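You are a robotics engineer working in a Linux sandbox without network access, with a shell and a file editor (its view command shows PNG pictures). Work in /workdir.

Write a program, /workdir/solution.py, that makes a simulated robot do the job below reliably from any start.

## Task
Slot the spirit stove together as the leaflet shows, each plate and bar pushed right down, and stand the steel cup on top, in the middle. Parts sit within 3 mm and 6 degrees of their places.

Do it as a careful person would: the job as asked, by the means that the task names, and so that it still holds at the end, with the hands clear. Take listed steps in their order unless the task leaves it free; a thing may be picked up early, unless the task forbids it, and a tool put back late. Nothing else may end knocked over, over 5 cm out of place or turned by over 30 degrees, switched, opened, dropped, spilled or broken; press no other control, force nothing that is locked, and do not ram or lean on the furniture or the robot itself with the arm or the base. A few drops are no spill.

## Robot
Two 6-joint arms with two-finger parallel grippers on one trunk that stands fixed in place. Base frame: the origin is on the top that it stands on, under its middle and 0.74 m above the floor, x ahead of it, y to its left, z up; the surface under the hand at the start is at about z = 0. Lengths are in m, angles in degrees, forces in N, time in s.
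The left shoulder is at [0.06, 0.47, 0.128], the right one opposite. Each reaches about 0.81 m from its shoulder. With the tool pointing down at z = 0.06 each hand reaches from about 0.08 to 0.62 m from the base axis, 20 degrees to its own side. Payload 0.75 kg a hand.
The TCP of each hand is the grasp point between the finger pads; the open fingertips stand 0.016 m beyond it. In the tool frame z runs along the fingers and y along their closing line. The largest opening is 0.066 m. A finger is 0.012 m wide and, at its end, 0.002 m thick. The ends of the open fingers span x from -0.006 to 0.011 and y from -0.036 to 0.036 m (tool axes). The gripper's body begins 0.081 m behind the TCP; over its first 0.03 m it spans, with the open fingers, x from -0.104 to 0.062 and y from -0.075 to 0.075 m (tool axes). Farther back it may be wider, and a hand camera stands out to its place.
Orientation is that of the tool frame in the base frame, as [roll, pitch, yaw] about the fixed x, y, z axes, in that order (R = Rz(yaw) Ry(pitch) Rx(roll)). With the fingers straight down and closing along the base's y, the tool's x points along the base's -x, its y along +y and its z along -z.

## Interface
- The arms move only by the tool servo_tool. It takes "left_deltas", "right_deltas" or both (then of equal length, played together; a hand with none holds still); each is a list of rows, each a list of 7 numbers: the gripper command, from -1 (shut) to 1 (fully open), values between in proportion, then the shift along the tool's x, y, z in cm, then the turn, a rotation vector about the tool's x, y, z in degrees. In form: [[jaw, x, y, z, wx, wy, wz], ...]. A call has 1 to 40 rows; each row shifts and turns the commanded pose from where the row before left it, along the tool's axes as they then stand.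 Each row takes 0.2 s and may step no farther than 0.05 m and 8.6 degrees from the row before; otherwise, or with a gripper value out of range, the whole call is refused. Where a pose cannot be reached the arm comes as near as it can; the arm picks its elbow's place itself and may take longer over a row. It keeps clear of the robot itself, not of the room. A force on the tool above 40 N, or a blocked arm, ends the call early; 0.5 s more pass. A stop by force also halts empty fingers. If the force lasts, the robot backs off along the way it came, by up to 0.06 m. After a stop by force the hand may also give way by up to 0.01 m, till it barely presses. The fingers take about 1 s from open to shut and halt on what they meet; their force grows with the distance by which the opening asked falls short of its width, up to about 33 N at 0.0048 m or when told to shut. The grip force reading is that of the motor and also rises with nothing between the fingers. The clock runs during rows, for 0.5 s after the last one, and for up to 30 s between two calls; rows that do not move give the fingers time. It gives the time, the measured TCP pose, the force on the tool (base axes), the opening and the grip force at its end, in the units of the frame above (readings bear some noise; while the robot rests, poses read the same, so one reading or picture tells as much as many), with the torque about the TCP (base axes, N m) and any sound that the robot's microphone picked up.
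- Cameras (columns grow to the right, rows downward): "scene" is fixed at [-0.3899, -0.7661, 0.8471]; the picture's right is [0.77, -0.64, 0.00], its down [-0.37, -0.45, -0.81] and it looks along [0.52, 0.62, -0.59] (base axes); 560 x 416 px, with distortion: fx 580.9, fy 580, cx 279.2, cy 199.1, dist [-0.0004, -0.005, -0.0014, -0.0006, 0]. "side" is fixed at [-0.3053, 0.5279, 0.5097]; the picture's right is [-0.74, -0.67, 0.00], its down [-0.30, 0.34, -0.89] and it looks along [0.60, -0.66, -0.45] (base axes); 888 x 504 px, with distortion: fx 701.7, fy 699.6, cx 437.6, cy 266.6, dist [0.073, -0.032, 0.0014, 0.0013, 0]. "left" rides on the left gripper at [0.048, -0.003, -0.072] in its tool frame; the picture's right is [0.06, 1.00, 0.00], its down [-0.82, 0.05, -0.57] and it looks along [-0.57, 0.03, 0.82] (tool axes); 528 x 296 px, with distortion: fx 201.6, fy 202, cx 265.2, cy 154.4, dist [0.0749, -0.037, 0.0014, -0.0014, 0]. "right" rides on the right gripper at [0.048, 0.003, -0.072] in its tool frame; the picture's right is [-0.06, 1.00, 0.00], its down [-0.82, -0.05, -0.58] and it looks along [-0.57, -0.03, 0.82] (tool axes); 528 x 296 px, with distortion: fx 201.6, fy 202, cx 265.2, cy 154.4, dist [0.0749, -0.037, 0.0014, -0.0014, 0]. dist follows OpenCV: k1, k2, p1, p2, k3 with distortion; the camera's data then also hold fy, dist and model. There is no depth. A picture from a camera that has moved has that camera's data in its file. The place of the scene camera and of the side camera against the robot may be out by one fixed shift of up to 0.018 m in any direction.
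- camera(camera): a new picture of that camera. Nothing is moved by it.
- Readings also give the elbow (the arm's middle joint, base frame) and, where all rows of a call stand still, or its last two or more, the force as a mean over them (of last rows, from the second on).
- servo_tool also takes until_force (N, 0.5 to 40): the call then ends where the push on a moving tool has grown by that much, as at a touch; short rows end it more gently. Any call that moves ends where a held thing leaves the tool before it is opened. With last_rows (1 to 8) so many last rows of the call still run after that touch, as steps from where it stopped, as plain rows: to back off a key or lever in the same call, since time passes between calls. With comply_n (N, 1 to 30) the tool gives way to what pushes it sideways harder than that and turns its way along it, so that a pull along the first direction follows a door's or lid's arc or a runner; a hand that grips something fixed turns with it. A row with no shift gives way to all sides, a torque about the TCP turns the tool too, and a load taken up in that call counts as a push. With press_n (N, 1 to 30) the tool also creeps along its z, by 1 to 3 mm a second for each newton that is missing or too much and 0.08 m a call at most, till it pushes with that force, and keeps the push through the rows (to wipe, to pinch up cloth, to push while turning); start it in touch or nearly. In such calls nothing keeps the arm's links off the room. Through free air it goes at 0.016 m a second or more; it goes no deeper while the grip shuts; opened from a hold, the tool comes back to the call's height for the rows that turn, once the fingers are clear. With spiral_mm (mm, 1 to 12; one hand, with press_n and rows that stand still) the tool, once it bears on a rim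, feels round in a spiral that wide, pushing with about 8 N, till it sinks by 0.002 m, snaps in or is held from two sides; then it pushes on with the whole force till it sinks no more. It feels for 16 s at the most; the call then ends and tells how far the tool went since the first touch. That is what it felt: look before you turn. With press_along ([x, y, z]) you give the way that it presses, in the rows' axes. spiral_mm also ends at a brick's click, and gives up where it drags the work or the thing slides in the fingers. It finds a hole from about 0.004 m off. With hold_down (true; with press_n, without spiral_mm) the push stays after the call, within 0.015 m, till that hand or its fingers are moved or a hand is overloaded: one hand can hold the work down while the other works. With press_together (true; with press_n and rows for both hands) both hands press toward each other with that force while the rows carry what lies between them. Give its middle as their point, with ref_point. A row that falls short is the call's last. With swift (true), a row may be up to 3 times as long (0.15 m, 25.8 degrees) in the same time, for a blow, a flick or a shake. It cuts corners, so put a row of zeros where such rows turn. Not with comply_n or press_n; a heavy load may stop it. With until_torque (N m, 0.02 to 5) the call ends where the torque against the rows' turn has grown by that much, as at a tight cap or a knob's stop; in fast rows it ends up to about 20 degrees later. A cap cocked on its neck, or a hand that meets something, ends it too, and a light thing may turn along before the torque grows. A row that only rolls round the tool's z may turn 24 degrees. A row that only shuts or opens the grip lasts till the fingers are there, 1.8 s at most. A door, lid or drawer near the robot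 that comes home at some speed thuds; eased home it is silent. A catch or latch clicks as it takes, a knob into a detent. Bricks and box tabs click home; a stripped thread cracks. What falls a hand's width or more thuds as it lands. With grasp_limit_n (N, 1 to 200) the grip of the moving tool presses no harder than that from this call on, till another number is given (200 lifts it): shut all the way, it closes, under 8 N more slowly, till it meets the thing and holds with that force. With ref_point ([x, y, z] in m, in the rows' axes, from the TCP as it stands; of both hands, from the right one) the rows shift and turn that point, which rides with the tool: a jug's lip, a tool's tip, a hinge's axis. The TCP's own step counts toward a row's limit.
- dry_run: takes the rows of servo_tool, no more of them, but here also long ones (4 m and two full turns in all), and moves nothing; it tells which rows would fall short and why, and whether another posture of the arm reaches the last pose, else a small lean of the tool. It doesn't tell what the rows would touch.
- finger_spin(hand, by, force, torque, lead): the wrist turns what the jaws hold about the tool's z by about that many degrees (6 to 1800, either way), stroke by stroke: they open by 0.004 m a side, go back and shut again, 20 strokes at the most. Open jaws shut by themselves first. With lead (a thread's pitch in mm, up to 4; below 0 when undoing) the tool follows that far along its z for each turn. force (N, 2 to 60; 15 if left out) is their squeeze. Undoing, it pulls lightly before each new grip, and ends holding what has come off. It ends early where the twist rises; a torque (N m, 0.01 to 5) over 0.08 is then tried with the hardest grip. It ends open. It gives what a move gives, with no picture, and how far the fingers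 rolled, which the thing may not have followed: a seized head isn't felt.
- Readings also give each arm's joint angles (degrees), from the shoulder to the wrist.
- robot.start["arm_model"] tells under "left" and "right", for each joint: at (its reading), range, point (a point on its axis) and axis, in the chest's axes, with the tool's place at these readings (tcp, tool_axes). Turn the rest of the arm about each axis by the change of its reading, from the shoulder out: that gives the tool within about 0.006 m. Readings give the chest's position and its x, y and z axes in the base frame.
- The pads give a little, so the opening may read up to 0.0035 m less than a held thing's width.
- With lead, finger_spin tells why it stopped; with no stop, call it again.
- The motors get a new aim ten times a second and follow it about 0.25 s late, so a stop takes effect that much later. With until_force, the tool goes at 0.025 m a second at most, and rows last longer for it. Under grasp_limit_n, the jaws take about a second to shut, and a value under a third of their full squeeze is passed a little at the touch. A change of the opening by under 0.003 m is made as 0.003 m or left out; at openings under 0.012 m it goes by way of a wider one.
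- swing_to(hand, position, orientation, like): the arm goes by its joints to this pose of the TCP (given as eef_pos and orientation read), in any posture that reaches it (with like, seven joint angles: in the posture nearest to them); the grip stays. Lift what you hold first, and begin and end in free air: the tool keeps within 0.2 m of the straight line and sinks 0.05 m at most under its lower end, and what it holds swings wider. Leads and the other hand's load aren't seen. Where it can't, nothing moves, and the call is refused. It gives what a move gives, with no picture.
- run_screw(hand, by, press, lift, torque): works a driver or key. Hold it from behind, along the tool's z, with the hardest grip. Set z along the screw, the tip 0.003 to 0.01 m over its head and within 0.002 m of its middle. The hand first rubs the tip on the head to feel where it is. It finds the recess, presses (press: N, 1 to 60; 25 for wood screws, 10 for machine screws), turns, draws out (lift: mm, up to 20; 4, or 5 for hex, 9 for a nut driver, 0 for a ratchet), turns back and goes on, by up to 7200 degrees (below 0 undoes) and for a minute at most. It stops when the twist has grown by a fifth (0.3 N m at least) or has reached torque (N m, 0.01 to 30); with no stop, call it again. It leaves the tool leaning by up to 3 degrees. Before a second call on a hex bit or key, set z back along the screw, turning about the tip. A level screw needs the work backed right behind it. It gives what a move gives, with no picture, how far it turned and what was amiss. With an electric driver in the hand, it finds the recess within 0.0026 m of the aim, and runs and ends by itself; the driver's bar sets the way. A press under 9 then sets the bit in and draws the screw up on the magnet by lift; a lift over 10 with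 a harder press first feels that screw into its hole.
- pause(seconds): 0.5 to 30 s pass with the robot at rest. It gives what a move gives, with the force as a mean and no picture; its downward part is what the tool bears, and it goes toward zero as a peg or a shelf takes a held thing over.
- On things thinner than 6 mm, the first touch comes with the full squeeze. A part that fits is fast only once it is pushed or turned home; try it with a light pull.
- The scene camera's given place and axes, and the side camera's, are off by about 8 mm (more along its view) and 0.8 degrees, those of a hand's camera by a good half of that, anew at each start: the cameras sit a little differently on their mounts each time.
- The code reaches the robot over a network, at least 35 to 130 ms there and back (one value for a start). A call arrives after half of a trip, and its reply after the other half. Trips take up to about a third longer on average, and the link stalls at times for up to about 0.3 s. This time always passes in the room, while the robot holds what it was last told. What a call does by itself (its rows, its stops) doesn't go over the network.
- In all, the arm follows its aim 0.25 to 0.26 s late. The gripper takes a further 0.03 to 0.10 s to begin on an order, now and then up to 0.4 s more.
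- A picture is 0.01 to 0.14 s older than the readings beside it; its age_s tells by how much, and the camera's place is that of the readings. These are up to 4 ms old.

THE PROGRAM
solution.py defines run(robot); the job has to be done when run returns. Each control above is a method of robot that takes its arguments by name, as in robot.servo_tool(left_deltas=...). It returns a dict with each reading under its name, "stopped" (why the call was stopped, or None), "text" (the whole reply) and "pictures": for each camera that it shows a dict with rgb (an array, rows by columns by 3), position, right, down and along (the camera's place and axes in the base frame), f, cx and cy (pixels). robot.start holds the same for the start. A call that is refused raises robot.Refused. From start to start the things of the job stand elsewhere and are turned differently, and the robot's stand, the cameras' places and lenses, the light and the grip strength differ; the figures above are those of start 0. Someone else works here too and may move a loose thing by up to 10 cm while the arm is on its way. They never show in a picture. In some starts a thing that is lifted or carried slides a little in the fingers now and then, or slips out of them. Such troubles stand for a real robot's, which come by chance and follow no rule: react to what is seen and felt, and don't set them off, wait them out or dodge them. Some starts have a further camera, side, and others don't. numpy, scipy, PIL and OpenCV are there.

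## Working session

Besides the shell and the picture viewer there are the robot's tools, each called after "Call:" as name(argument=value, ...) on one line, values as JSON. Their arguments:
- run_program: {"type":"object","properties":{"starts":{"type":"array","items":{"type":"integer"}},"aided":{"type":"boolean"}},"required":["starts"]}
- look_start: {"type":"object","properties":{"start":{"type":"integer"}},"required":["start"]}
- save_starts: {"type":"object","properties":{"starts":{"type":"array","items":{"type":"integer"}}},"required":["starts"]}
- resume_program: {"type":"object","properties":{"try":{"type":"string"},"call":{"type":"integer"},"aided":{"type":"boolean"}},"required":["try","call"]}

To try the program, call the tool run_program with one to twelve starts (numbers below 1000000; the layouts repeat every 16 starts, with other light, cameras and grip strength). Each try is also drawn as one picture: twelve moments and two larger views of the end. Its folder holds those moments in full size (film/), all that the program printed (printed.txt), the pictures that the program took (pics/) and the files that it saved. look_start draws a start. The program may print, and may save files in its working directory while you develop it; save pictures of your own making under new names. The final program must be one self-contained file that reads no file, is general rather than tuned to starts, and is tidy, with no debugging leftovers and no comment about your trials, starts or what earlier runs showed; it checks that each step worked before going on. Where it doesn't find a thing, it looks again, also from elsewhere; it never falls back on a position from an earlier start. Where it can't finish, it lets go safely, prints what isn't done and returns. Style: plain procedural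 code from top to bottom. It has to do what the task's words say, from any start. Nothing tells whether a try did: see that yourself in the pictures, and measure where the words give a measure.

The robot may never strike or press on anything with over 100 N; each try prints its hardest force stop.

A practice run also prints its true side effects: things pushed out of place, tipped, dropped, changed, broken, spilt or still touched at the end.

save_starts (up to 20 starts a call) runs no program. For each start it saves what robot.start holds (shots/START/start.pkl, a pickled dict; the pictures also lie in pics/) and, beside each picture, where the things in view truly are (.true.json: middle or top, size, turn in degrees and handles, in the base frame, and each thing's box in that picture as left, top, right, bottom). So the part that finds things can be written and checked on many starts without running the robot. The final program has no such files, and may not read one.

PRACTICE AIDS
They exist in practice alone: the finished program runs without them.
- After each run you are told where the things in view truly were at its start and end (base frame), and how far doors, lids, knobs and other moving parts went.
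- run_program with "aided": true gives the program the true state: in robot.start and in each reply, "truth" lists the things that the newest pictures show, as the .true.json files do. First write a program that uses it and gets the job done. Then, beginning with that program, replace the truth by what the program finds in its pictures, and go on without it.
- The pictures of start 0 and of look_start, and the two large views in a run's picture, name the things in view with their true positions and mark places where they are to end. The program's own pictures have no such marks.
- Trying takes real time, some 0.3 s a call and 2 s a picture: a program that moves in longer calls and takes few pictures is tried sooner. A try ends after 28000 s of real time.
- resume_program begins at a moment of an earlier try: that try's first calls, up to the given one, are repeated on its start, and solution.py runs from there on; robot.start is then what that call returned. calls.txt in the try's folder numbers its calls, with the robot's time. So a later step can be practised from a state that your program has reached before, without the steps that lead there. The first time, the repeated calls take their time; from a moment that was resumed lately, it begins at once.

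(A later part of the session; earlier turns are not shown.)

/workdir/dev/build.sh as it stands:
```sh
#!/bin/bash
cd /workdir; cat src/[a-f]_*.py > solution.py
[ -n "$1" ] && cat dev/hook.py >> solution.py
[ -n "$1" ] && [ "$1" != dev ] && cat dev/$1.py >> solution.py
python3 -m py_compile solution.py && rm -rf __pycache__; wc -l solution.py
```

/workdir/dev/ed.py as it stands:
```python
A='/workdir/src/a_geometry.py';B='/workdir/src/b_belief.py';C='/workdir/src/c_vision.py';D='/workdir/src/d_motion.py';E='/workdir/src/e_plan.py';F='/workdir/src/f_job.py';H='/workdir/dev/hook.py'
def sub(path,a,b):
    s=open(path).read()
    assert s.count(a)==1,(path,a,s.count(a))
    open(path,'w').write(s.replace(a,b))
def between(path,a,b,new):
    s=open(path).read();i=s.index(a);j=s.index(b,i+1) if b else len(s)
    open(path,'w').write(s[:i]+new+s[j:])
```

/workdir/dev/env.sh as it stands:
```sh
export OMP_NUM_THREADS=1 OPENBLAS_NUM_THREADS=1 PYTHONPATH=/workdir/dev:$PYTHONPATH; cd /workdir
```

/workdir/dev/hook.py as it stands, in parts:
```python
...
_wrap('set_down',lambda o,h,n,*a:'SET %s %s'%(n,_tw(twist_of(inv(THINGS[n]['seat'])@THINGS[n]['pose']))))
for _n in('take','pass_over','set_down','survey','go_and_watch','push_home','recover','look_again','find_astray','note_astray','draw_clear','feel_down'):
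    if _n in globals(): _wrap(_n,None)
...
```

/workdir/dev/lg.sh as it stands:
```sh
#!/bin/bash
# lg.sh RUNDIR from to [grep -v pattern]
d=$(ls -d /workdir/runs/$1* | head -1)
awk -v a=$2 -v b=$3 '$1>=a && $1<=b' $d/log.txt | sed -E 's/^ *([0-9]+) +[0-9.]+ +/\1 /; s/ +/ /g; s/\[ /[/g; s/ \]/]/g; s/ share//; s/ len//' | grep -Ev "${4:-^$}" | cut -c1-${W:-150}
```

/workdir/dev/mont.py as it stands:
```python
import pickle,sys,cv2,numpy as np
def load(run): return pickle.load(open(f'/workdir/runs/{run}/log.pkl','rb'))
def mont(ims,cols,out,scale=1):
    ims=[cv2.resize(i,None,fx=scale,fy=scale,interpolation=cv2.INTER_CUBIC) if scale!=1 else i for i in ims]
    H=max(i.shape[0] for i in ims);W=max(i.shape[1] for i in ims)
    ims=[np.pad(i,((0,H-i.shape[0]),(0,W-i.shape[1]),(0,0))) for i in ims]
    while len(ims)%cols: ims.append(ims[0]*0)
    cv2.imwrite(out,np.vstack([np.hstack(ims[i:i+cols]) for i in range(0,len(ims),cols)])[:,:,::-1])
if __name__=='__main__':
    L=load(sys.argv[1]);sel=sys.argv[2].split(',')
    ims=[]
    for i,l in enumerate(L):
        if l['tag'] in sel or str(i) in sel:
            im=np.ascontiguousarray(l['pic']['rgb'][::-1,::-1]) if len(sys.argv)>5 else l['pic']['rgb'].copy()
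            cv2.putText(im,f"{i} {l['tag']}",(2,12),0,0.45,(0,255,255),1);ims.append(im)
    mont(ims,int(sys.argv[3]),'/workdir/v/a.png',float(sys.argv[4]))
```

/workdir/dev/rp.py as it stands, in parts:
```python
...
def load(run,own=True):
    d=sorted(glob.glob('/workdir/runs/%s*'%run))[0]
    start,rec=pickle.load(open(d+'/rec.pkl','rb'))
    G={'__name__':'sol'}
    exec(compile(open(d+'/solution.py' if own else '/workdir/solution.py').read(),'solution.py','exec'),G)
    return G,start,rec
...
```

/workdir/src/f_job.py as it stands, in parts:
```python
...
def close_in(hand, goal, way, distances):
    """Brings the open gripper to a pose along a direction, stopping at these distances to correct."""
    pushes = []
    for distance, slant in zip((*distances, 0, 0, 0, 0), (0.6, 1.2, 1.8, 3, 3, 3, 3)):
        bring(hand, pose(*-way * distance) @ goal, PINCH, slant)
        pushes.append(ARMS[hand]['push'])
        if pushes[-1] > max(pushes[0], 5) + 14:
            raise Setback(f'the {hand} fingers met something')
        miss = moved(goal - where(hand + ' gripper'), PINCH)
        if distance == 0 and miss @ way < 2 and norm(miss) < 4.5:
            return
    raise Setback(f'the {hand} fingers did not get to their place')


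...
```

Call:
run_program(starts=[32,33,34,35,36,37,38,39], aided=true)

```text
start 32: the program ran to its end; ended at 698 s after 580 calls; force stops 0; side effects: none; picture: runs/026_start32/film.png
truly, at the start (base frame, m): stove pan middle [0.25, 0.016, 0.011], turned -109.0 degrees; side plate middle [0.193, 0.217, 0.05], turned -15.0 degrees; side plate middle [0.221, -0.285, 0.05], turned 6.0 degrees; door plate middle [0.215, -0.235, 0.05], turned 6.0 degrees; vent plate middle [0.206, 0.266, 0.05], turned -15.0 degrees; long pot bar middle [0.18, 0.169, 0.025], turned -15.0 degrees; short pot bar middle [0.21, -0.185, 0.025], turned 6.0 degrees; spirit burner middle [0.483, 0.207, 0.019], turned -16.0 degrees; flame ring middle [0.394, 0.064, 0.008], turned -155.0 degrees; steel cup middle [0.448, -0.224, 0.035], turned -120.0 degrees; plate rest middle [0.193, 0.217, 0.011], turned -105.0 degrees; plate rest middle [0.215, -0.235, 0.011], turned -84.0 degrees; stove leaflet middle [0.645, -0.074, 0.133], turned -84.0 degrees; penlight cell middle [0.265, -0.48, 0.012], turned -90.0 degrees; green flashlight middle [0.38, -0.535, 0.073], turned -81.0 degrees; penlight cell middle [0.265, -0.52, 0.012], turned -90.0 degrees
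truly, at the end (base frame, m): stove pan middle [0.25, 0.016, 0.011], turned -109.0 degrees; side plate middle [0.271, 0.072, 0.044], turned -19.0 degrees; side plate middle [0.231, -0.041, 0.044], turned -19.0 degrees; door plate middle [0.299, 0.0, 0.044], turned 71.0 degrees; vent plate middle [0.204, 0.033, 0.044], turned -109.0 degrees; long pot bar middle [0.252, 0.016, 0.081], turned -109.0 degrees; short pot bar middle [0.252, 0.016, 0.081], turned -19.0 degrees; spirit burner middle [0.25, 0.016, 0.025], turned 87.0 degrees; flame ring middle [0.251, 0.016, 0.044], turned -170.0 degrees; steel cup middle [0.262, 0.008, 0.129], turned -33.0 degrees; green flashlight middle [0.38, -0.535, 0.073], turned -81.0 degrees; penlight cell middle [0.265, -0.48, 0.012], turned -90.0 degrees; penlight cell middle [0.265, -0.52, 0.012], turned -90.0 degrees; d cell middle [0.265, -0.569, 0.022], turned -90.0 degrees; battery rest middle [0.265, -0.56, 0.004], turned -90.0 degrees; yellow flashlight middle [0.39, -0.625, 0.098], turned -112.0 degrees
The stove is put together and the cup stands on it.

start 33: the program ran to its end; ended at 784 s after 591 calls; force stops 0; side effects: none; picture: runs/026_start33/film.png
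truly, at the start (base frame, m): stove pan middle [0.317, 0.142, 0.011], turned -99.0 degrees; side plate middle [0.243, 0.351, 0.05], turned 28.0 degrees; side plate middle [0.274, -0.146, 0.05], turned -13.0 degrees; door plate middle [0.285, -0.097, 0.05], turned -13.0 degrees; vent plate middle [0.219, 0.395, 0.05], turned 28.0 degrees; long pot bar middle [0.267, 0.307, 0.025], turned 28.0 degrees; short pot bar middle [0.296, -0.048, 0.025], turned -13.0 degrees; spirit burner middle [0.4, 0.343, 0.019], turned -72.0 degrees; flame ring middle [0.458, 0.12, 0.008], turned -33.0 degrees; steel cup middle [0.463, -0.011, 0.035], turned -4.0 degrees; plate rest middle [0.285, -0.097, 0.011], turned -103.0 degrees; plate rest middle [0.243, 0.351, 0.011], turned -62.0 degrees; stove leaflet middle [0.643, 0.119, 0.133], turned -92.0 degrees; penlight cell middle [0.265, -0.33, 0.012], turned -90.0 degrees; penlight cell middle [0.265, -0.37, 0.012], turned -90.0 degrees; green flashlight middle [0.38, -0.385, 0.073], turned -81.0 degrees
truly, at the end (base frame, m): stove pan middle [0.317, 0.141, 0.011], turned -99.0 degrees; side plate middle [0.308, 0.082, 0.044], turned -9.0 degrees; side plate middle [0.327, 0.201, 0.044], turned 171.0 degrees; door plate middle [0.367, 0.134, 0.044], turned -99.0 degrees; vent plate middle [0.268, 0.149, 0.044], turned -99.0 degrees; long pot bar middle [0.318, 0.141, 0.081], turned -99.0 degrees; short pot bar middle [0.318, 0.141, 0.081], turned -9.0 degrees; spirit burner middle [0.317, 0.142, 0.025], turned -112.0 degrees; flame ring middle [0.317, 0.142, 0.044], turned -26.0 degrees; steel cup middle [0.331, 0.143, 0.129], turned 7.0 degrees; yellow flashlight middle [0.39, -0.475, 0.098], turned -112.0 degrees; green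 flashlight middle [0.38, -0.385, 0.073], turned -81.0 degrees; d cell middle [0.265, -0.419, 0.022], turned -90.0 degrees; d cell middle [0.265, -0.479, 0.022], turned -90.0 degrees; penlight cell middle [0.265, -0.37, 0.012], turned -90.0 degrees; battery rest middle [0.265, -0.41, 0.004], turned -90.0 degrees
The stove is put together and the cup stands on it.

start 34: the program ran to its end; ended at 702 s after 572 calls; force stops 0; side effects: none; picture: runs/026_start34/film.png
truly, at the start (base frame, m): stove pan middle [0.229, 0.006, 0.011], turned 119.0 degrees; side plate middle [0.387, 0.224, 0.05], turned -5.0 degrees; side plate middle [0.307, -0.31, 0.05], turned 19.0 degrees; door plate middle [0.291, -0.263, 0.05], turned 19.0 degrees; vent plate middle [0.391, 0.274, 0.05], turned -5.0 degrees; long pot bar middle [0.382, 0.174, 0.025], turned -5.0 degrees; short pot bar middle [0.274, -0.216, 0.025], turned 19.0 degrees; spirit burner middle [0.176, 0.262, 0.019], turned -69.0 degrees; flame ring middle [0.376, 0.063, 0.008], turned 96.0 degrees; steel cup middle [0.415, -0.122, 0.035], turned -6.0 degrees; plate rest middle [0.291, -0.263, 0.011], turned -71.0 degrees; plate rest middle [0.387, 0.224, 0.011], turned -95.0 degrees; stove leaflet middle [0.634, 0.011, 0.133], turned -95.0 degrees; penlight cell middle [0.265, -0.48, 0.012], turned -90.0 degrees; green flashlight middle [0.38, -0.535, 0.073], turned -81.0 degrees; penlight cell middle [0.265, -0.52, 0.012], turned -90.0 degrees
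truly, at the end (base frame, m): stove pan middle [0.229, 0.006, 0.011], turned 119.0 degrees; side plate middle [0.202, 0.059, 0.044], turned -151.0 degrees; side plate middle [0.259, -0.046, 0.044], turned 29.0 degrees; door plate middle [0.187, -0.018, 0.044], turned 119.0 degrees; vent plate middle [0.274, 0.03, 0.044], turned -61.0 degrees; long pot bar middle [0.231, 0.006, 0.081], turned -61.0 degrees; short pot bar middle [0.231, 0.006, 0.081], turned 29.0 degrees; spirit burner middle [0.23, 0.006, 0.025], turned -70.0 degrees; flame ring middle [0.23, 0.006, 0.044], turned 92.0 degrees; steel cup middle [0.242, 0.015, 0.129], turned 38.0 degrees; green flashlight middle [0.38, -0.535, 0.073], turned -81.0 degrees; penlight cell middle [0.265, -0.48, 0.012], turned -90.0 degrees; penlight cell middle [0.265, -0.52, 0.012], turned -90.0 degrees; d cell middle [0.265, -0.569, 0.022], turned -90.0 degrees; battery rest middle [0.265, -0.56, 0.004], turned -90.0 degrees; yellow flashlight middle [0.39, -0.625, 0.098], turned -112.0 degrees
The stove is put together and the cup stands on it.

start 35: the program ran to its end; ended at 667 s after 562 calls; force stops 0; side effects: none; picture: runs/026_start35/film.png
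truly, at the start (base frame, m): stove pan middle [0.192, 0.216, 0.011], turned 84.0 degrees; side plate middle [0.269, 0.438, 0.05], turned 7.0 degrees; side plate middle [0.259, -0.022, 0.05], turned 30.0 degrees; door plate middle [0.234, 0.022, 0.05], turned 30.0 degrees; vent plate middle [0.263, 0.487, 0.05], turned 7.0 degrees; long pot bar middle [0.275, 0.388, 0.025], turned 7.0 degrees; short pot bar middle [0.21, 0.065, 0.025], turned 30.0 degrees; spirit burner middle [0.352, 0.311, 0.019], turned 84.0 degrees; flame ring middle [0.337, 0.214, 0.008], turned -117.0 degrees; steel cup middle [0.4, 0.111, 0.035], turned -162.0 degrees; yellow flashlight middle [0.34, -0.425, 0.098], turned -112.0 degrees; green flashlight middle [0.33, -0.335, 0.073], turned -81.0 degrees; flashlight leaflet middle [0.559, -0.625, 0.133], turned -90.0 degrees; d cell middle [0.215, -0.429, 0.022], turned -90.0 degrees; d cell middle [0.215, -0.369, 0.022], turned -90.0 degrees; battery rest middle [0.215, -0.36, 0.004], turned -90.0 degrees
truly, at the end (base frame, m): stove pan middle [0.192, 0.216, 0.011], turned 84.0 degrees; side plate middle [0.199, 0.276, 0.044], turned -6.0 degrees; side plate middle [0.186, 0.156, 0.044], turned -6.0 degrees; door plate middle [0.242, 0.211, 0.044], turned 84.0 degrees; vent plate middle [0.143, 0.221, 0.044], turned -96.0 degrees; long pot bar middle [0.193, 0.216, 0.081], turned -96.0 degrees; short pot bar middle [0.193, 0.216, 0.081], turned 174.0 degrees; spirit burner middle [0.192, 0.216, 0.025], turned 47.0 degrees; flame ring middle [0.192, 0.216, 0.044], turned -142.0 degrees; steel cup middle [0.187, 0.228, 0.129], turned 115.0 degrees; yellow flashlight middle [0.34, -0.425, 0.098], turned -112.0 degrees; green flashlight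 middle [0.33, -0.335, 0.073], turned -81.0 degrees; d cell middle [0.215, -0.429, 0.022], turned -90.0 degrees; d cell middle [0.215, -0.369, 0.022], turned -90.0 degrees; plate rest middle [0.269, 0.438, 0.011], turned -83.0 degrees; battery rest middle [0.215, -0.36, 0.004], turned -90.0 degrees
The stove is put together and the cup stands on it.

start 36: the program ran to its end; ended at 741 s after 579 calls; force stops 0; side effects: none; picture: runs/026_start36/film.png
truly, at the start (base frame, m): stove pan middle [0.234, 0.063, 0.011], turned 85.0 degrees; side plate middle [0.174, 0.314, 0.05], turned 6.0 degrees; side plate middle [0.21, -0.174, 0.05], turned -5.0 degrees; door plate middle [0.213, -0.124, 0.05], turned -5.0 degrees; vent plate middle [0.169, 0.363, 0.05], turned 6.0 degrees; long pot bar middle [0.179, 0.264, 0.025], turned 6.0 degrees; short pot bar middle [0.217, -0.074, 0.025], turned -5.0 degrees; spirit burner middle [0.351, 0.395, 0.019], turned -177.0 degrees; flame ring middle [0.37, 0.216, 0.008], turned 143.0 degrees; steel cup middle [0.404, 0.024, 0.035], turned -80.0 degrees; plate rest middle [0.213, -0.124, 0.011], turned -95.0 degrees; plate rest middle [0.174, 0.314, 0.011], turned -84.0 degrees; stove leaflet middle [0.584, 0.088, 0.133], turned -90.0 degrees; penlight cell middle [0.215, -0.38, 0.012], turned -90.0 degrees
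truly, at the end (base frame, m): stove pan middle [0.234, 0.063, 0.011], turned 85.0 degrees; side plate middle [0.24, 0.123, 0.044], turned -5.0 degrees; side plate middle [0.23, 0.003, 0.044], turned -5.0 degrees; door plate middle [0.185, 0.067, 0.044], turned 85.0 degrees; vent plate middle [0.285, 0.059, 0.044], turned -95.0 degrees; long pot bar middle [0.236, 0.063, 0.081], turned -95.0 degrees; short pot bar middle [0.236, 0.064, 0.081], turned 175.0 degrees; spirit burner middle [0.234, 0.064, 0.025], turned 133.0 degrees; flame ring middle [0.234, 0.065, 0.044], turned 112.0 degrees; steel cup middle [0.244, 0.052, 0.129], turned -53.0 degrees; green flashlight middle [0.33, -0.435, 0.073], turned -81.0 degrees; yellow flashlight middle [0.34, -0.525, 0.098], turned -112.0 degrees; d cell middle [0.215, -0.469, 0.022], turned -90.0 degrees; penlight cell middle [0.215, -0.42, 0.012], turned -90.0 degrees; d cell middle [0.215, -0.529, 0.022], turned -90.0 degrees; penlight cell middle [0.215, -0.38, 0.012], turned -90.0 degrees
The stove is put together and the cup stands on it.

start 37: the program ran to its end; ended at 721 s after 574 calls; force stops 0; side effects: none; picture: runs/026_start37/film.png
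truly, at the start (base frame, m): stove pan middle [0.202, 0.011, 0.011], turned -83.0 degrees; side plate middle [0.239, 0.226, 0.05], turned 9.0 degrees; side plate middle [0.28, -0.262, 0.05], turned 1.0 degrees; door plate middle [0.279, -0.212, 0.05], turned 1.0 degrees; vent plate middle [0.231, 0.275, 0.05], turned 9.0 degrees; long pot bar middle [0.246, 0.176, 0.025], turned 9.0 degrees; short pot bar middle [0.278, -0.162, 0.025], turned 1.0 degrees; spirit burner middle [0.451, 0.179, 0.019], turned 166.0 degrees; flame ring middle [0.368, 0.073, 0.008], turned -159.0 degrees; steel cup middle [0.424, -0.179, 0.035], turned 65.0 degrees; plate rest middle [0.239, 0.226, 0.011], turned -81.0 degrees; plate rest middle [0.279, -0.212, 0.011], turned -89.0 degrees; stove leaflet middle [0.656, 0.094, 0.133], turned -90.0 degrees; penlight cell middle [0.265, -0.48, 0.012], turned -90.0 degrees; green flashlight middle [0.38, -0.535, 0.073], turned -81.0 degrees; penlight cell middle [0.265, -0.52, 0.012], turned -90.0 degrees
truly, at the end (base frame, m): stove pan middle [0.202, 0.011, 0.011], turned -83.0 degrees; side plate middle [0.195, 0.071, 0.044], turned 7.0 degrees; side plate middle [0.21, -0.048, 0.044], turned 7.0 degrees; door plate middle [0.153, 0.006, 0.044], turned 97.0 degrees; vent plate middle [0.252, 0.018, 0.044], turned -83.0 degrees; long pot bar middle [0.203, 0.012, 0.081], turned -83.0 degrees; short pot bar middle [0.203, 0.012, 0.081], turned 7.0 degrees; spirit burner middle [0.202, 0.012, 0.025], turned -94.0 degrees; flame ring middle [0.203, 0.01, 0.044], turned 176.0 degrees; steel cup middle [0.201, 0.026, 0.129], turned 101.0 degrees; green flashlight middle [0.38, -0.535, 0.073], turned -81.0 degrees; penlight cell middle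 [0.265, -0.48, 0.012], turned -90.0 degrees; penlight cell middle [0.265, -0.52, 0.012], turned -90.0 degrees; d cell middle [0.265, -0.569, 0.022], turned -90.0 degrees; battery rest middle [0.265, -0.56, 0.004], turned -90.0 degrees; yellow flashlight middle [0.39, -0.625, 0.098], turned -112.0 degrees
The stove is put together and the cup stands on it.

start 38: the program ran to its end; ended at 687 s after 563 calls; force stops 0; side effects: none; picture: runs/026_start38/film.png
truly, at the start (base frame, m): stove pan middle [0.171, 0.201, 0.011], turned 149.0 degrees; side plate middle [0.325, 0.421, 0.05], turned -22.0 degrees; side plate middle [0.258, -0.075, 0.05], turned 4.0 degrees; door plate middle [0.255, -0.025, 0.05], turned 4.0 degrees; vent plate middle [0.344, 0.467, 0.05], turned -22.0 degrees; long pot bar middle [0.306, 0.375, 0.025], turned -22.0 degrees; short pot bar middle [0.252, 0.025, 0.025], turned 4.0 degrees; spirit burner middle [0.382, 0.276, 0.019], turned -21.0 degrees; flame ring middle [0.384, -0.114, 0.008], turned 4.0 degrees; steel cup middle [0.383, 0.074, 0.035], turned -76.0 degrees; plate rest middle [0.255, -0.025, 0.011], turned -86.0 degrees; plate rest middle [0.325, 0.421, 0.011], turned -112.0 degrees; stove leaflet middle [0.592, 0.211, 0.133], turned -88.0 degrees; penlight cell middle [0.215, -0.28, 0.012], turned -90.0 degrees; green flashlight middle [0.33, -0.335, 0.073], turned -81.0 degrees; penlight cell middle [0.215, -0.32, 0.012], turned -90.0 degrees
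truly, at the end (base frame, m): stove pan middle [0.171, 0.201, 0.011], turned 149.0 degrees; side plate middle [0.119, 0.231, 0.044], turned -121.0 degrees; side plate middle [0.223, 0.17, 0.044], turned 59.0 degrees; door plate middle [0.146, 0.158, 0.044], turned -31.0 degrees; vent plate middle [0.197, 0.244, 0.044], turned -31.0 degrees; long pot bar middle [0.171, 0.2, 0.081], turned -31.0 degrees; short pot bar middle [0.171, 0.2, 0.081], turned -121.0 degrees; spirit burner middle [0.172, 0.202, 0.025], turned -52.0 degrees; flame ring middle [0.171, 0.201, 0.044], turned -28.0 degrees; steel cup middle [0.171, 0.186, 0.129], turned -91.0 degrees; yellow flashlight middle [0.34, -0.425, 0.098], turned -112.0 degrees; green flashlight middle [0.33, -0.335, 0.073], turned -81.0 degrees; d cell middle [0.215, -0.429, 0.022], turned -90.0 degrees; d cell middle [0.215, -0.369, 0.022], turned -90.0 degrees; plate rest middle [0.325, 0.421, 0.011], turned -112.0 degrees; battery rest middle [0.215, -0.36, 0.004], turned -90.0 degrees
The stove is put together and the cup stands on it.

start 39: the program ran to its end; ended at 737 s after 588 calls; force stops 0; side effects: none; picture: runs/026_start39/film.png
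truly, at the start (base frame, m): stove pan middle [0.173, 0.013, 0.011], turned 153.0 degrees; side plate middle [0.272, 0.216, 0.05], turned 26.0 degrees; side plate middle [0.285, -0.287, 0.05], turned -3.0 degrees; door plate middle [0.288, -0.237, 0.05], turned -3.0 degrees; vent plate middle [0.25, 0.261, 0.05], turned 26.0 degrees; long pot bar middle [0.294, 0.172, 0.025], turned 26.0 degrees; short pot bar middle [0.29, -0.187, 0.025], turned -3.0 degrees; spirit burner middle [0.362, 0.01, 0.019], turned -23.0 degrees; flame ring middle [0.512, 0.172, 0.008], turned -85.0 degrees; steel cup middle [0.442, -0.102, 0.035], turned -56.0 degrees; plate rest middle [0.288, -0.237, 0.011], turned -93.0 degrees; plate rest middle [0.272, 0.216, 0.011], turned -64.0 degrees; stove leaflet middle [0.636, -0.098, 0.133], turned -93.0 degrees; penlight cell middle [0.265, -0.48, 0.012], turned -90.0 degrees; green flashlight middle [0.38, -0.535, 0.073], turned -81.0 degrees; penlight cell middle [0.265, -0.52, 0.012], turned -90.0 degrees
truly, at the end (base frame, m): stove pan middle [0.149, -0.066, 0.011], turned 155.0 degrees; side plate middle [0.095, -0.04, 0.044], turned -115.0 degrees; side plate middle [0.204, -0.091, 0.044], turned 65.0 degrees; door plate middle [0.128, -0.111, 0.044], turned 155.0 degrees; vent plate middle [0.17, -0.021, 0.044], turned -25.0 degrees; long pot bar middle [0.15, -0.065, 0.081], turned 155.0 degrees; short pot bar middle [0.149, -0.065, 0.081], turned 65.0 degrees; spirit burner middle [0.15, -0.067, 0.025], turned -47.0 degrees; flame ring middle [0.15, -0.068, 0.044], turned -157.0 degrees; steel cup middle [0.162, -0.073, 0.129], turned -31.0 degrees; penlight cell middle [0.265, -0.48, 0.012], turned -90.0 degrees; green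 flashlight middle [0.38, -0.535, 0.073], turned -81.0 degrees; penlight cell middle [0.265, -0.52, 0.012], turned -90.0 degrees; d cell middle [0.265, -0.569, 0.022], turned -90.0 degrees; battery rest middle [0.265, -0.56, 0.004], turned -90.0 degrees; yellow flashlight middle [0.39, -0.625, 0.098], turned -112.0 degrees
Setback: the right fingers did not get to their place
The stove is put together and the cup stands on it.
```

```bash
. /workdir/dev/env.sh; python3 - <<'E'
from ed import *
sub(H,"'look_again','find_astray',","'look_again','find_astray','scan',")
E
cat dev/score.py | head -40; python3 dev/score.py 026; grep -H "SETBACK\|FOUND\|LOST" runs/026*/log.txt | cut -c1-150
```

```text
# score.py RUNPREFIX... : end state of aided runs, in the pan's frame
import sys,glob,pickle,numpy as np,re
def score(things):
    by={}
    for t in things: by.setdefault(t['name'],[]).append(t)
    if 'stove pan' not in by: return 'no pan'
    p=by['stove pan'][0];a=np.radians(p['yaw']+90);R=np.array([[np.cos(a),np.sin(a)],[-np.sin(a),np.cos(a)]])
    out=[];ok=True
    for n,x,y,z in(('spirit burner',0,0,25),('flame ring',0,0,44),('side plate',0,60,44),('vent plate',50,0,44),('door plate',50,0,44),('long pot bar',0,0,81),('short pot bar',0,0,81),('steel cup',0,0,129)):
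        if n not in by: out.append(n+' ?');ok=False
        for t in by.get(n,[]):
            c=np.array(t['centre'])*1000
            if n=='steel cup': c[:2]-=14*np.array([np.cos(np.radians(t['yaw'])),np.sin(np.radians(t['yaw']))])
            d=np.r_[R@(c[:2]-np.array(p['centre'][:2])*1000),c[2]-z]
            d[:2]=np.abs(d[:2])-(x,y);e=np.linalg.norm(d)
            ok&=e<3 and t.get('tilt',0)<6
            out.append('%s %.1f%s'%(n.split()[0] if n[0] not in 'f' and n!='spirit burner' and n!='steel cup' else n.split()[1],e,'/t%d'%t['tilt'] if t.get('tilt',0)>1 else ''))
    return ('OK   ' if ok else 'FAIL ')+', '.join(out)
if __name__=='__main__':
  for pre in sys.argv[1:]:
    for d in sorted(glob.glob('/workdir/runs/%s*'%pre)):
        try: start,rec=pickle.load(open(d+'/rec.pkl','rb'))
        except Exception as e: print(d,e);continue
        last={}
        for n,k,o in rec:
            ts=o.get('truth') or []
            ts=ts['things'] if isinstance(ts,dict) else ts
            for name in {t['name'] for t in ts}:
                some=[t for t in ts if t['name']==name]
                if len(some)>=len(last.get(name,[])): last[name]=some
        L=open(d+'/log.txt').read()
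        print(d.split('/')[-1],len(rec),'calls',score(sum(last.values(),[])),'setbacks',L.count('SETBACK'))
026_start32 580 calls OK   burner 0.0, ring 1.0, side 1.6, side 0.6, vent 1.5, door 1.7, long 2.0, short 2.0, cup 0.5 setbacks 0
026_start33 591 calls OK   burner 1.0, ring 1.0, side 0.5, side 1.0, vent 0.4, door 1.0, long 1.0, short 1.0, cup 0.3 setbacks 0
026_start34 572 calls OK   burner 1.0, ring 1.0, side 2.2, side 1.0, vent 1.3, door 1.7, long 2.0, short 2.0, cup 2.0 setbacks 0
026_start35 562 calls OK   burner 0.0, ring 0.0, side 0.8, side 0.4, vent 0.8, door 0.4, long 1.0, short 1.0, cup 1.1 setbacks 0
026_start36 579 calls OK   burner 1.0, ring 2.0, side 0.8, side 1.3, vent 1.2, door 0.9, long 2.0, short 2.2, cup 1.6 setbacks 0
026_start37 574 calls OK   burner 1.0, ring 1.4, side 0.5, side 0.9, vent 1.0, door 1.3, long 1.4, short 1.4, cup 2.1 setbacks 0
026_start38 563 calls OK   burner 1.4, ring 0.0, side 1.1, side 0.6, vent 0.3, door 0.8, long 1.0, short 1.0, cup 1.0 setbacks 0
026_start39 588 calls OK   burner 1.4, ring 2.2, side 0.7, side 0.7, vent 0.3, door 0.3, long 1.4, short 1.0, cup 1.0 setbacks 1
runs/026_start39/log.txt:533  674.1 SETBACK the right fingers did not get to their place
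```

```bash
. /workdir/dev/env.sh; cat > dev/bias.py <<'E'
import sys,glob,pickle,numpy as np
np.set_printoptions(precision=1,suppress=True,linewidth=200)
rows=[]
for pre in sys.argv[1:]:
  for d in sorted(glob.glob('/workdir/runs/%s*'%pre)):
    start,rec=pickle.load(open(d+'/rec.pkl','rb'));last={}
    for n,k,o in rec:
        ts=o.get('truth') or [];ts=ts['things'] if isinstance(ts,dict) else ts
        for name in {t['name'] for t in ts}:
            some=[t for t in ts if t['name']==name]
            if len(some)>=len(last.get(name,[])): last[name]=some
    p=last['stove pan'][0];pc=np.array(p['centre'][:2])*1000;a=np.radians(p['yaw']+90);ax=np.array([np.cos(a),np.sin(a)]);ax*=np.sign(ax[0])
    def c(n):
        v=np.mean([t['centre'][:2] for t in last[n]],0)*1000
        if n=='steel cup': y=np.radians(last[n][0]['yaw']);v-=14*np.array([np.cos(y),np.sin(y)])
        return v-pc
    r=np.r_[c('spirit burner'),c('flame ring'),c('side plate'),(c('vent plate')+c('door plate'))/2,c('long pot bar'),c('steel cup')]
    if np.abs(r).max()<6:
        rows.append(r);print(d[-11:],'ax',ax,'side along',np.array([(np.array(t['centre'][:2])*1000-pc)@ax for t in last['side plate']]),'bar',r[8:10],'cup',r[10:],'ring',r[2:4])
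print('burner ring side vent/door bar cup');print(np.mean(rows,0).reshape(-1,2).T);print(np.std(rows,0).reshape(-1,2).T)
E
python3 dev/bias.py 022 024 026; W=170 dev/lg.sh 026_start39 520 536 'TRUE'
```

```text
022_start16 ax [ 0.9 -0.3] side along [0.4 0.6] bar [1. 0.] cup [ 2.6 -0.5] ring [0. 1.]
022_start17 ax [ 1.  -0.2] side along [0.5 0.8] bar [ 1. -1.] cup [ 1.  -0.5] ring [-1.  0.]
022_start18 ax [0.9 0.5] side along [1.2 1.5] bar [1. 1.] cup [0.  0.8] ring [ 0. -1.]
022_start26 ax [ 1. -0.] side along [-1.  0.] bar [ 0. -1.] cup [-1.3  1.3] ring [-1.  1.]
022_start27 ax [ 0.8 -0.7] side along [-0.1  0.7] bar [ 1. -1.] cup [ 1.3 -1.2] ring [1. 1.]
022_start30 ax [0.9 0.5] side along [1.1 0.8] bar [1. 1.] cup [0.2 0.4] ring [0. 0.]
022_start31 ax [ 1.  -0.1] side along [1.2 0.8] bar [1. 0.] cup [1.5 1.1] ring [1. 0.]
024_start20 ax [ 1.  -0.1] side along [-0.2  1.2] bar [0. 0.] cup [0.  0.1] ring [0. 0.]
024_start21 ax [1.  0.1] side along [0.4 0.8] bar [1. 1.] cup [0.6 0.5] ring [0. 0.]
024_start23 ax [0.5 0.9] side along [1.8 1.3] bar [1. 1.] cup [1.6 1.6] ring [1. 1.]
024_start24 ax [ 0. -1.] side along [-1.  -0.9] bar [1. 1.] cup [1.2 0.1] ring [ 0. -1.]
024_start28 ax [0.1 1. ] side along [ 1.4 -0.2] bar [0. 1.] cup [0.2 0.6] ring [ 0. -1.]
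024_start29 ax [ 0.5 -0.8] side along [-1.  -0.7] bar [0. 1.] cup [-0.4  1.2] ring [1. 1.]
026_start32 ax [ 0.9 -0.3] side along [1.6 0.6] bar [2. 0.] cup [ 0.3 -0.4] ring [1. 0.]
026_start33 ax [ 1.  -0.2] side along [0.3 0.5] bar [1. 0.] cup [0.1 0.3] ring [0. 1.]
026_start34 ax [0.9 0.5] side along [2.1 1. ] bar [2. 0.] cup [2.  0.4] ring [1. 0.]
026_start35 ax [ 1.  -0.1] side along [0.7 0.3] bar [1. 0.] cup [ 0.9 -0.7] ring [0. 0.]
026_start36 ax [ 1.  -0.1] side along [0.7 1.2] bar [2. 0.] cup [1.6 0.2] ring [0. 2.]
026_start37 ax [1.  0.1] side along [0.4 0.8] bar [1. 1.] cup [1.7 1.3] ring [ 1. -1.]
026_start38 ax [0.5 0.9] side along [-1.1  0.2] bar [ 0. -1.] cup [ 0.2 -1. ] ring [0. 0.]
026_start39 ax [0.4 0.9] side along [0.7 0.6] bar [1. 1.] cup [1.  0.2] ring [ 1. -2.]
burner ring side vent/door bar cup
[[0.2 0.3 0.5 0.4 0.9 0.8]
 [0.3 0.1 0.3 0.2 0.2 0.3]]
[[0.5 0.6 0.4 0.6 0.6 0.9]
 [0.6 0.9 0.6 0.5 0.7 0.8]]
520 fit right/pan 0.68 4165 tw [-0.1 0.4 0. -0.2 -0. -0.1] chi 5
520 SET short bar [-0.3 0.1 0.1 0.2 -0.1 -0.2]
520 plan cup cost 0.0 right [0. 31.2 50.] z[0. 0. -1.] span 4 skew 0
520 > take right cup
521 travel right q [49.8 39. 47.7 -2.4 93.9 -4.2] at [408.2 -66.7 139.1] err [-0.8 2.3 -1.4]
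523 fit right/cup 0.79 440 tw [-0. -0. 0.1 -0. 0.1 -0.3] chi 0
524 steer right z 107.4 err [0.5 -0.5 -2.9] rot [-0.7 0.6 0.1] Fz 2.4 w 25.8
526 fit right/cup 0.75 457 tw [-0.1 -0. -0. -0.2 0.2 0.] chi 1
527 steer right z 97.4 err [0.2 -0.5 -4.] rot [-0.2 0.3 0.] Fz 1.6 w 25.8
528 nudge right [-0.1 0.6 -4.] got [0.2 -0.2 -2.] rot [0.1 -0.1 -0.] z 91.4 Fz -0.3 w 25.8
529 nudge right [-0.2 0.5 -16.] got [0.2 1.5 -10.9] rot [0.5 -0.9 -0.1] z 80.5 Fz 1.8 w 25.8
530 nudge right [-0.4 -0.5 -15.] got [-0. -0.2 -11.8] rot [0.3 -0.3 0.1] z 68.7 Fz 2.7 w 25.8
531 nudge right [-0.5 -0.4 -3.2] got [-0.4 0.3 -0.1] rot [0.1 0.1 -0.1] z 68.6 Fz 1.5 w 25.8
532 nudge right [-0.2 -0.6 -3.2] got [0.1 -0.2 -0.1] rot [0. -0. 0.1] z 68.5 Fz 1.8 w 25.8
533 nudge right [-0.3 -0.5 -3.1] got [-0.7 -0.4 -0.8] rot [-0.1 0.1 -0.] z 67.7 Fz 0.2 w 25.8
533 SETBACK the right fingers did not get to their place
533 > recover
534 > draw_clear left
534 > draw_clear right
535 steer right z 72.5 err [-0.9 -0.1 -3.1] rot [-0.1 0.3 0.] Fz -3.5 w 25.8
536 steer right z 82.5 err [0.6 -0.1 -3.3] rot [-0.4 0.2 0.1] Fz -5.5 w 25.8
```

```bash
. /workdir/dev/env.sh; cat > dev/t30.py <<'E'
import sys;sys.path.insert(0,'/workdir/dev')
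from rp import *
np.set_printoptions(precision=2,suppress=True,linewidth=200)
G,start,rec=load(sys.argv[1]);h=sys.argv[2]
for n in range(int(sys.argv[3]),int(sys.argv[4])+1):
    m,k,o=rec[n-1]
    if m=='camera': continue
    rows=np.array(k.get(h+'_deltas',[[0]*7]));T=G['read_pose'](o,h)
    print(n,m[:5],len(rows),'cmd',T[:3,:3]@rows[:,1:4].sum(0)*10,T[:3,:3]@rows[:,4:].sum(0),'at',T[:3,3],'q',np.array(o[h+'_joint angles'])[[0,1,3,4,5,6]],'F',o[h+'_force'],'t',o['time'])
E
python3 dev/t30.py 026_start39 right 521 548
```

```text
521 servo 10 cmd [249.6 -45.7 -34.2] [-3.1  1.8 -8.4] at [409.7 -66.5 140.2] q [49.6 39.2 47.5 -1.5 93.7 -4.6] F [-17.4, -19.9, -6.9] t 664.1
522 pause 1 cmd [0. 0. 0.] [0. 0. 0.] at [410.  -66.4 140.2] q [49.6 39.3 47.4 -1.4 93.7 -4.6] F [-16.3, -18.7, -6.3] t 665.1
524 servo 3 cmd [ -1.2  -3.1 -21.6] [ 0.5 -1.5  0. ] at [410.8 -69.6 105.5] q [49.6 39.5 53.6 -2.3 88.  -4.5] F [16.0, 17.7, 2.4] t 666.5
525 pause 1 cmd [0. 0. 0.] [0. 0. 0.] at [410.9 -69.4 105.5] q [49.6 39.5 53.7 -2.3 87.9 -4.5] F [14.3, 15.7, 2.6] t 667.6
527 servo 1 cmd [-0.9  0.4 -7.2] [ 0.6 -0.6  0.1] at [410.2 -69.5  94.3] q [49.7 39.1 56.5 -2.3 85.  -4.4] F [18.0, 20.7, 1.6] t 668.6
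528 servo 1 cmd [-0.1  0.6 -4. ] [ 0.1 -0.1 -0. ] at [410.4 -69.7  92.3] q [49.7 39.  57.1 -2.3 84.4 -4.4] F [12.5, 14.7, -0.3] t 669.4
529 servo 3 cmd [ -0.1   0.6 -16. ] [ 0.1 -0.1  0. ] at [410.6 -68.1  81.4] q [49.9 39.  59.2 -2.6 81.4 -4. ] F [13.2, 14.6, 1.8] t 670.5
530 servo 3 cmd [ -0.3  -0.3 -15.1] [-0.2  0.2  0.1] at [410.6 -68.2  69.6] q [49.9 39.  61.6 -2.6 78.6 -4. ] F [10.9, 12.0, 2.7] t 671.7
531 servo 1 cmd [-0.4 -0.3 -3.3] [-0.2  0.3  0. ] at [410.2 -67.9  69.5] q [49.9 38.9 61.6 -2.4 78.5 -4. ] F [1.7, 3.4, 1.5] t 672.5
532 servo 1 cmd [-0.1 -0.5 -3.2] [-0.3  0.2  0.1] at [410.3 -68.1  69.4] q [49.9 39.  61.6 -2.5 78.5 -4.1] F [-1.2, -0.8, 1.8] t 673.3
533 servo 1 cmd [-0.2 -0.4 -3.1] [-0.2  0.3  0. ] at [409.6 -68.5  68.6] q [49.9 39.  61.7 -2.5 78.5 -4.1] F [-4.8, -4.6, 0.2] t 674.1
534 pause 1 cmd [0. 0. 0.] [0. 0. 0.] at [409.6 -68.6  68.4] q [49.9 39.  61.7 -2.5 78.5 -4.1] F [-4.4, -5.0, 0.9] t 675.1
535 servo 1 cmd [1.3 1.4 8.7] [ 0.2 -0.2 -0. ] at [408.7 -68.7  70.3] q [49.9 39.  61.3 -2.3 79.3 -4.2] F [-12.0, -13.1, -3.5] t 675.9
536 servo 2 cmd [ 2.   0.5 27.1] [ 1.2 -1.4 -0.1] at [410.2 -68.8  80.1] q [49.9 39.  59.5 -2.6 81.3 -4.2] F [4.4, 5.4, -5.5] t 676.9
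537 servo 5 cmd [-1.5  0.1 38.3] [ 0.6 -0.  -0.4] at [408.8 -68.7 119.4] q [49.8 37.3 54.9 -2.3 87.1 -4.2] F [5.5, 6.9, -5.1] t 678.6
538 servo 3 cmd [ 1.1 -0.8  8. ] [-1.9  1.5 -0.3] at [410.4 -67.9 149.9] q [49.8 37.7 48.4 -2.3 93.  -4.2] F [-16.7, -19.1, -6.3] t 680.1
539 pause 1 cmd [0. 0. 0.] [0. 0. 0.] at [410.5 -67.8 149.8] q [49.8 37.9 48.1 -2.3 93.2 -4.2] F [-15.9, -19.4, -7.2] t 681.1
541 servo 4 cmd [ -1.1  -2.4 -45.2] [-1.   0.8  0.2] at [409.1 -71.3 108.6] q [49.7 37.9 56.  -2.4 86.4 -4.3] F [3.8, 3.6, 6.0] t 682.8
542 pause 1 cmd [0. 0. 0.] [0. 0. 0.] at [409.2 -71.2 108.1] q [49.7 37.9 56.  -2.4 86.3 -4.3] F [2.6, 3.8, 5.0] t 683.8
544 servo 2 cmd [ 1.1  2.5 -9.7] [ 0.  -0.   0.1] at [410.2 -70.   96.9] q [49.7 39.1 56.  -2.4 85.6 -4.3] F [-10.0, -12.1, 0.0] t 685.0
545 servo 2 cmd [ 0.2  1.  -6.5] [ 0.2 -0.2  0.1] at [412.  -66.9  94.1] q [49.8 39.2 56.4 -2.5 84.3 -4.1] F [3.5, 3.5, 6.6] t 686.0
546 servo 3 cmd [ -0.8  -0.8 -17.8] [-0.1  0.2  0.1] at [410.3 -68.7  75.2] q [49.8 39.3 59.9 -2.5 80.7 -4. ] F [2.8, 4.3, 3.9] t 687.1
547 servo 2 cmd [ 0.1  0.2 -8.9] [-0.   0.2  0.2] at [410.2 -68.1  67.1] q [49.8 39.7 60.6 -2.2 79.5 -4.1] F [0.8, 2.5, 5.6] t 688.1
548 servo 1 cmd [0. 0. 0.] [0. 0. 0.] at [410.3 -68.2  66.7] q [49.8 39.8 60.6 -2.3 79.5 -4.1] F [1.1, 0.9, 8.9] t 689.3
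```

```bash
. /workdir/dev/env.sh; for r in 32 34 36 37; do echo $r; grep "SET .*side\|SET cup\|SET long\|SET flame" runs/026_start$r/log.txt | sed -E 's/^ *[0-9]+ +[0-9.]+ //; s/ +/ /g' | tr '\n' ';'; echo; done; grep -n "set_down . * cup\|set_down.*cup" runs/026_start34/log.txt | head; W=170 dev/lg.sh 026_start34 536 575 'XXX' | tail -50
```

```text
32
SET flame ring [ 0.1 -0. -0. 0.1 0.6 -0.4];SET first side plate [-0.1 0.3 -0.1 -0.2 0. -0. ];SET second side plate [-0. 0.1 -0. 0.2 -0. 0.1];SET long bar [-0.4 -0.1 0.1 0. 0.1 -0.2];SET cup [-0.2 -0.1 0. 0.5 0.3 0.4];
34
SET flame ring [ 0.1 -0. -0. 0.7 0. -0. ];SET first side plate [ 0. -0.2 0.3 0.2 -0.3 0.1];SET second side plate [ 0. -0. 0.2 0.5 0.1 0.2];SET long bar [-0.1 -0.1 0.1 0.4 0.2 0. ];SET cup [-0. -0.1 0. 0. -0.3 0.1];
36
SET flame ring [ 0.4 -0.3 -0. -0.5 0.1 -0.1];SET first side plate [ 0. 0.2 -0.2 -0.4 -0. 0.1];SET second side plate [ 0.8 0.5 -0. 0.3 -0.1 0.4];SET long bar [-0.1 -0.1 -0. 0.2 0.3 0.1];SET cup [-0. -0.2 -0. 0.6 -0.1 -0.1];
37
SET flame ring [ 0.8 0.3 0. 1.1 0.4 -0. ];SET first side plate [-0.4 -0.2 -0. 0.1 0. -0.1];SET second side plate [ 0.1 -0.1 0.2 0.2 -0. -0. ];SET long bar [ 0. -0.2 -0.1 -0.2 0.2 0.3];SET cup [-0.1 -0.1 0. 0.5 -0.8 0.1];
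933:535  657.2 > set_down right cup pan
536 TRUE steel cup [415. -119. 88.] P [-102.1 199.5] yaw -4.0 tilt 1 [52. 125.]
537 TRUE steel cup [240. 14. 185.] P [-13.5 -1.7] yaw 38.0 tilt 3 [148. 222.]
537 travel right q [74. 30.7 49.8 0.2 98.8 -15.6] at [196.4 10. 212.1] err [-1.6 -0.6 5.9]
538 TRUE steel cup [241. 16. 158.] P [-15.3 -2.9] yaw 38.0 tilt 3 [121. 196.]
538 steer right z 188.2 err [0.7 0.7 -1.9] rot [0. -0.2 0.1] Fz 6.3 w 2.3
538 > go_and_watch cup
539 TRUE steel cup [241. 16. 157.] P [-15.3 -2.9] yaw 38.0 tilt 3 [119. 195.]
541 TRUE steel cup [242. 16. 157.] P [-16.2 -2.4] yaw 38.0 tilt 3 [119. 194.]
541 fit left/pan 0.69 2165 tw [0.2 0.1 -0.2 -0.8 0.9 -0.6] chi 1
541 fit left/cup 0.84 206 tw [-0.9 2. -0. -1.3 0.3 0.6] chi 1
542 TRUE steel cup [242. 16. 156.] P [-16.2 -2.4] yaw 38.0 tilt 3 [118. 194.]
543 fit right/cup 0.75 379 tw [0.2 1. -0.5 -0.4 0.7 0.5] chi 3
544 TRUE steel cup [241. 15. 145.] P [-14.9 -2.1] yaw 39.0 tilt 1 [109. 181.]
544 steer right z 177.9 err [-0.2 0.5 -4.] rot [-0.7 0.3 0.2] Fz 5.1 w 2.3
546 fit left/pan 0.70 2082 tw [-0. 0.1 -0.1 -0.3 -0.4 0.3] chi 1
546 fit left/cup 0.83 207 tw [-0.2 -0.3 -0. 0.1 -0.3 -0.3] chi 1
548 fit right/cup 0.75 377 tw [-0. 0.1 0. -0.1 0.1 0.2] chi 0
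549 TRUE steel cup [242. 15. 143.] P [-15.7 -1.6] yaw 39.0 tilt 1 [107. 178.]
549 nudge right [0.7 0.6 -3.1] got [0.9 0.5 -2.5] rot [0.2 0. -0.1] z 171.6 Fz 4.5 w 2.3 miss [0.2 0.3 0.2 0.1 -0.2 13.6]
551 fit left/pan 0.70 2072 tw [0. 0. -0.1 -0.4 -0. -0.] chi 1
551 fit left/cup 0.84 207 tw [0.1 -0.5 -0. 0.5 -0. 0.1] chi 1
553 fit right/cup 0.76 377 tw [-0.1 0. -0.1 -0. 0. 0.2] chi 0
554 TRUE steel cup [242. 16. 138.] P [-16.2 -2.4] yaw 39.0 tilt 0 [102. 173.]
554 nudge right [-0.3 -0. -7.] got [0.3 0.7 -5.1] rot [0.2 -0. -0.1] z 166.8 Fz 4.7 w 2.3 miss [0.1 -0.1 -0.1 1. -0.7 8.8]
554 > push_home right cup pan
555 TRUE steel cup [242. 15. 132.] P [-15.7 -1.6] yaw 39.0 tilt 1 [97. 168.]
555 nudge right [-0.3 -0.4 -3.] got [-0.2 -1.2 -5.5] rot [-0.2 0. 0.] z 161.3 Fz 4.1 w 2.3 miss [0.1 0.2 -0.1 -0.4 -0.5 3.4]
556 TRUE steel cup [242. 15. 130.] P [-15.7 -1.6] yaw 39.0 tilt 1 [94. 165.]
556 nudge right [-0.3 0.2 -3.] got [-0.1 0.1 -2.5] rot [0.1 0. 0.] z 158.8 Fz 3.9 w 2.3 miss [0.1 0.1 -0.1 -0.2 -0.4 0.8]
557 TRUE steel cup [242. 15. 129.] P [-15.7 -1.6] yaw 38.0 tilt 0 [94. 164.]
557 nudge right [-0.2 0.1 -1.8] got [0.1 0.6 -0.7] rot [0.1 -0. -0.2] z 158.0 Fz 5.8 w 2.3 miss [0.1 -0.1 -0.3 0.4 -0.5 0.1]
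558 nudge right [0. 0. 0.8] got [0. -0.1 -0.] rot [-0. 0. 0.] z 158.0 Fz 2.9 w 2.3 miss [0.1 -0.1 -0.3 0.3 -0.5 0.1]
560 fit left/pan 0.70 2014 tw [0.1 -0. -0.1 -0.2 0.1 -0.3] chi 1
560 fit left/cup 0.81 206 tw [-0.1 -0.4 0. 0.6 -0.1 -0.2] chi 1
562 fit right/cup 0.77 377 tw [-0.1 0. 0.1 -0.1 -0. 0.2] chi 0
562 offset cup [0.4 0.4]
563 jaws right 26 -> 26.4
564 steer right z 162.4 err [-0.3 -0.5 -1.2] rot [-0.1 0.1 0.] Fz -7.8 w 26.4
565 steer right z 172.4 err [-0.2 0.2 1.6] rot [0.1 -0. 0.1] Fz -9.3 w 26.4
566 steer right z 217.4 err [-0.7 -1.3 5.3] rot [0.9 -0.3 0.3] Fz -11.1 w 26.4
568 fit left/pan 0.71 2268 tw [0.1 0.1 -0.1 -0. -0.2 -0.] chi 0
568 fit left/cup 0.81 251 tw [0.1 -0.5 0. 0.7 -0.2 0.3] chi 1
570 fit right/cup 0.81 421 tw [-0.2 0.2 0. 0.2 0.2 0.2] chi 1
570 SET cup [-0. -0.1 0. 0. -0.3 0.1]
571 travel left q [-10. -32. 108. 0. 95. 0.] at [267.9 430.2 290.8] err [-0.7 0.8 1.4]
572 travel right q [10. -32. 108. 0. 95. 0.] at [266.8 -435.4 289.5] err [-1.5 -1. -0.2]
572 cal [('left', array([0.4, -0.2, 0.2, -1.5, 0.1, -1.4, 0. , 0. , -0. , -0.1, 0.2, 0.])), ('right', array([0.1, 0.1, 0.2, -0.3, 0.9, 1.1, 0. , -0. , -0.1, 0.2, -0.3, 0.
```

```bash
. /workdir/dev/env.sh; cat > /tmp/p.py <<'E'
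from ed import *
sub(F,"""    for distance, slant in zip((*distances, 0, 0, 0, 0), (0.6, 1.2, 1.8, 3, 3, 3, 3)):
""","""    for distance, slant, short in zip((*distances, 0, 0, 0, 0), (0.6, 1.2, 1.8, 3, 3, 3, 3), (0, 0, 0, 2, 2, 3, 4)):
""")
sub(F,"miss @ way < 2 and norm(miss) < 4.5","miss @ way < short and norm(miss) < 4.5")
E
python3 /tmp/p.py; dev/build.sh drop
```

```text
1898 solution.py
```

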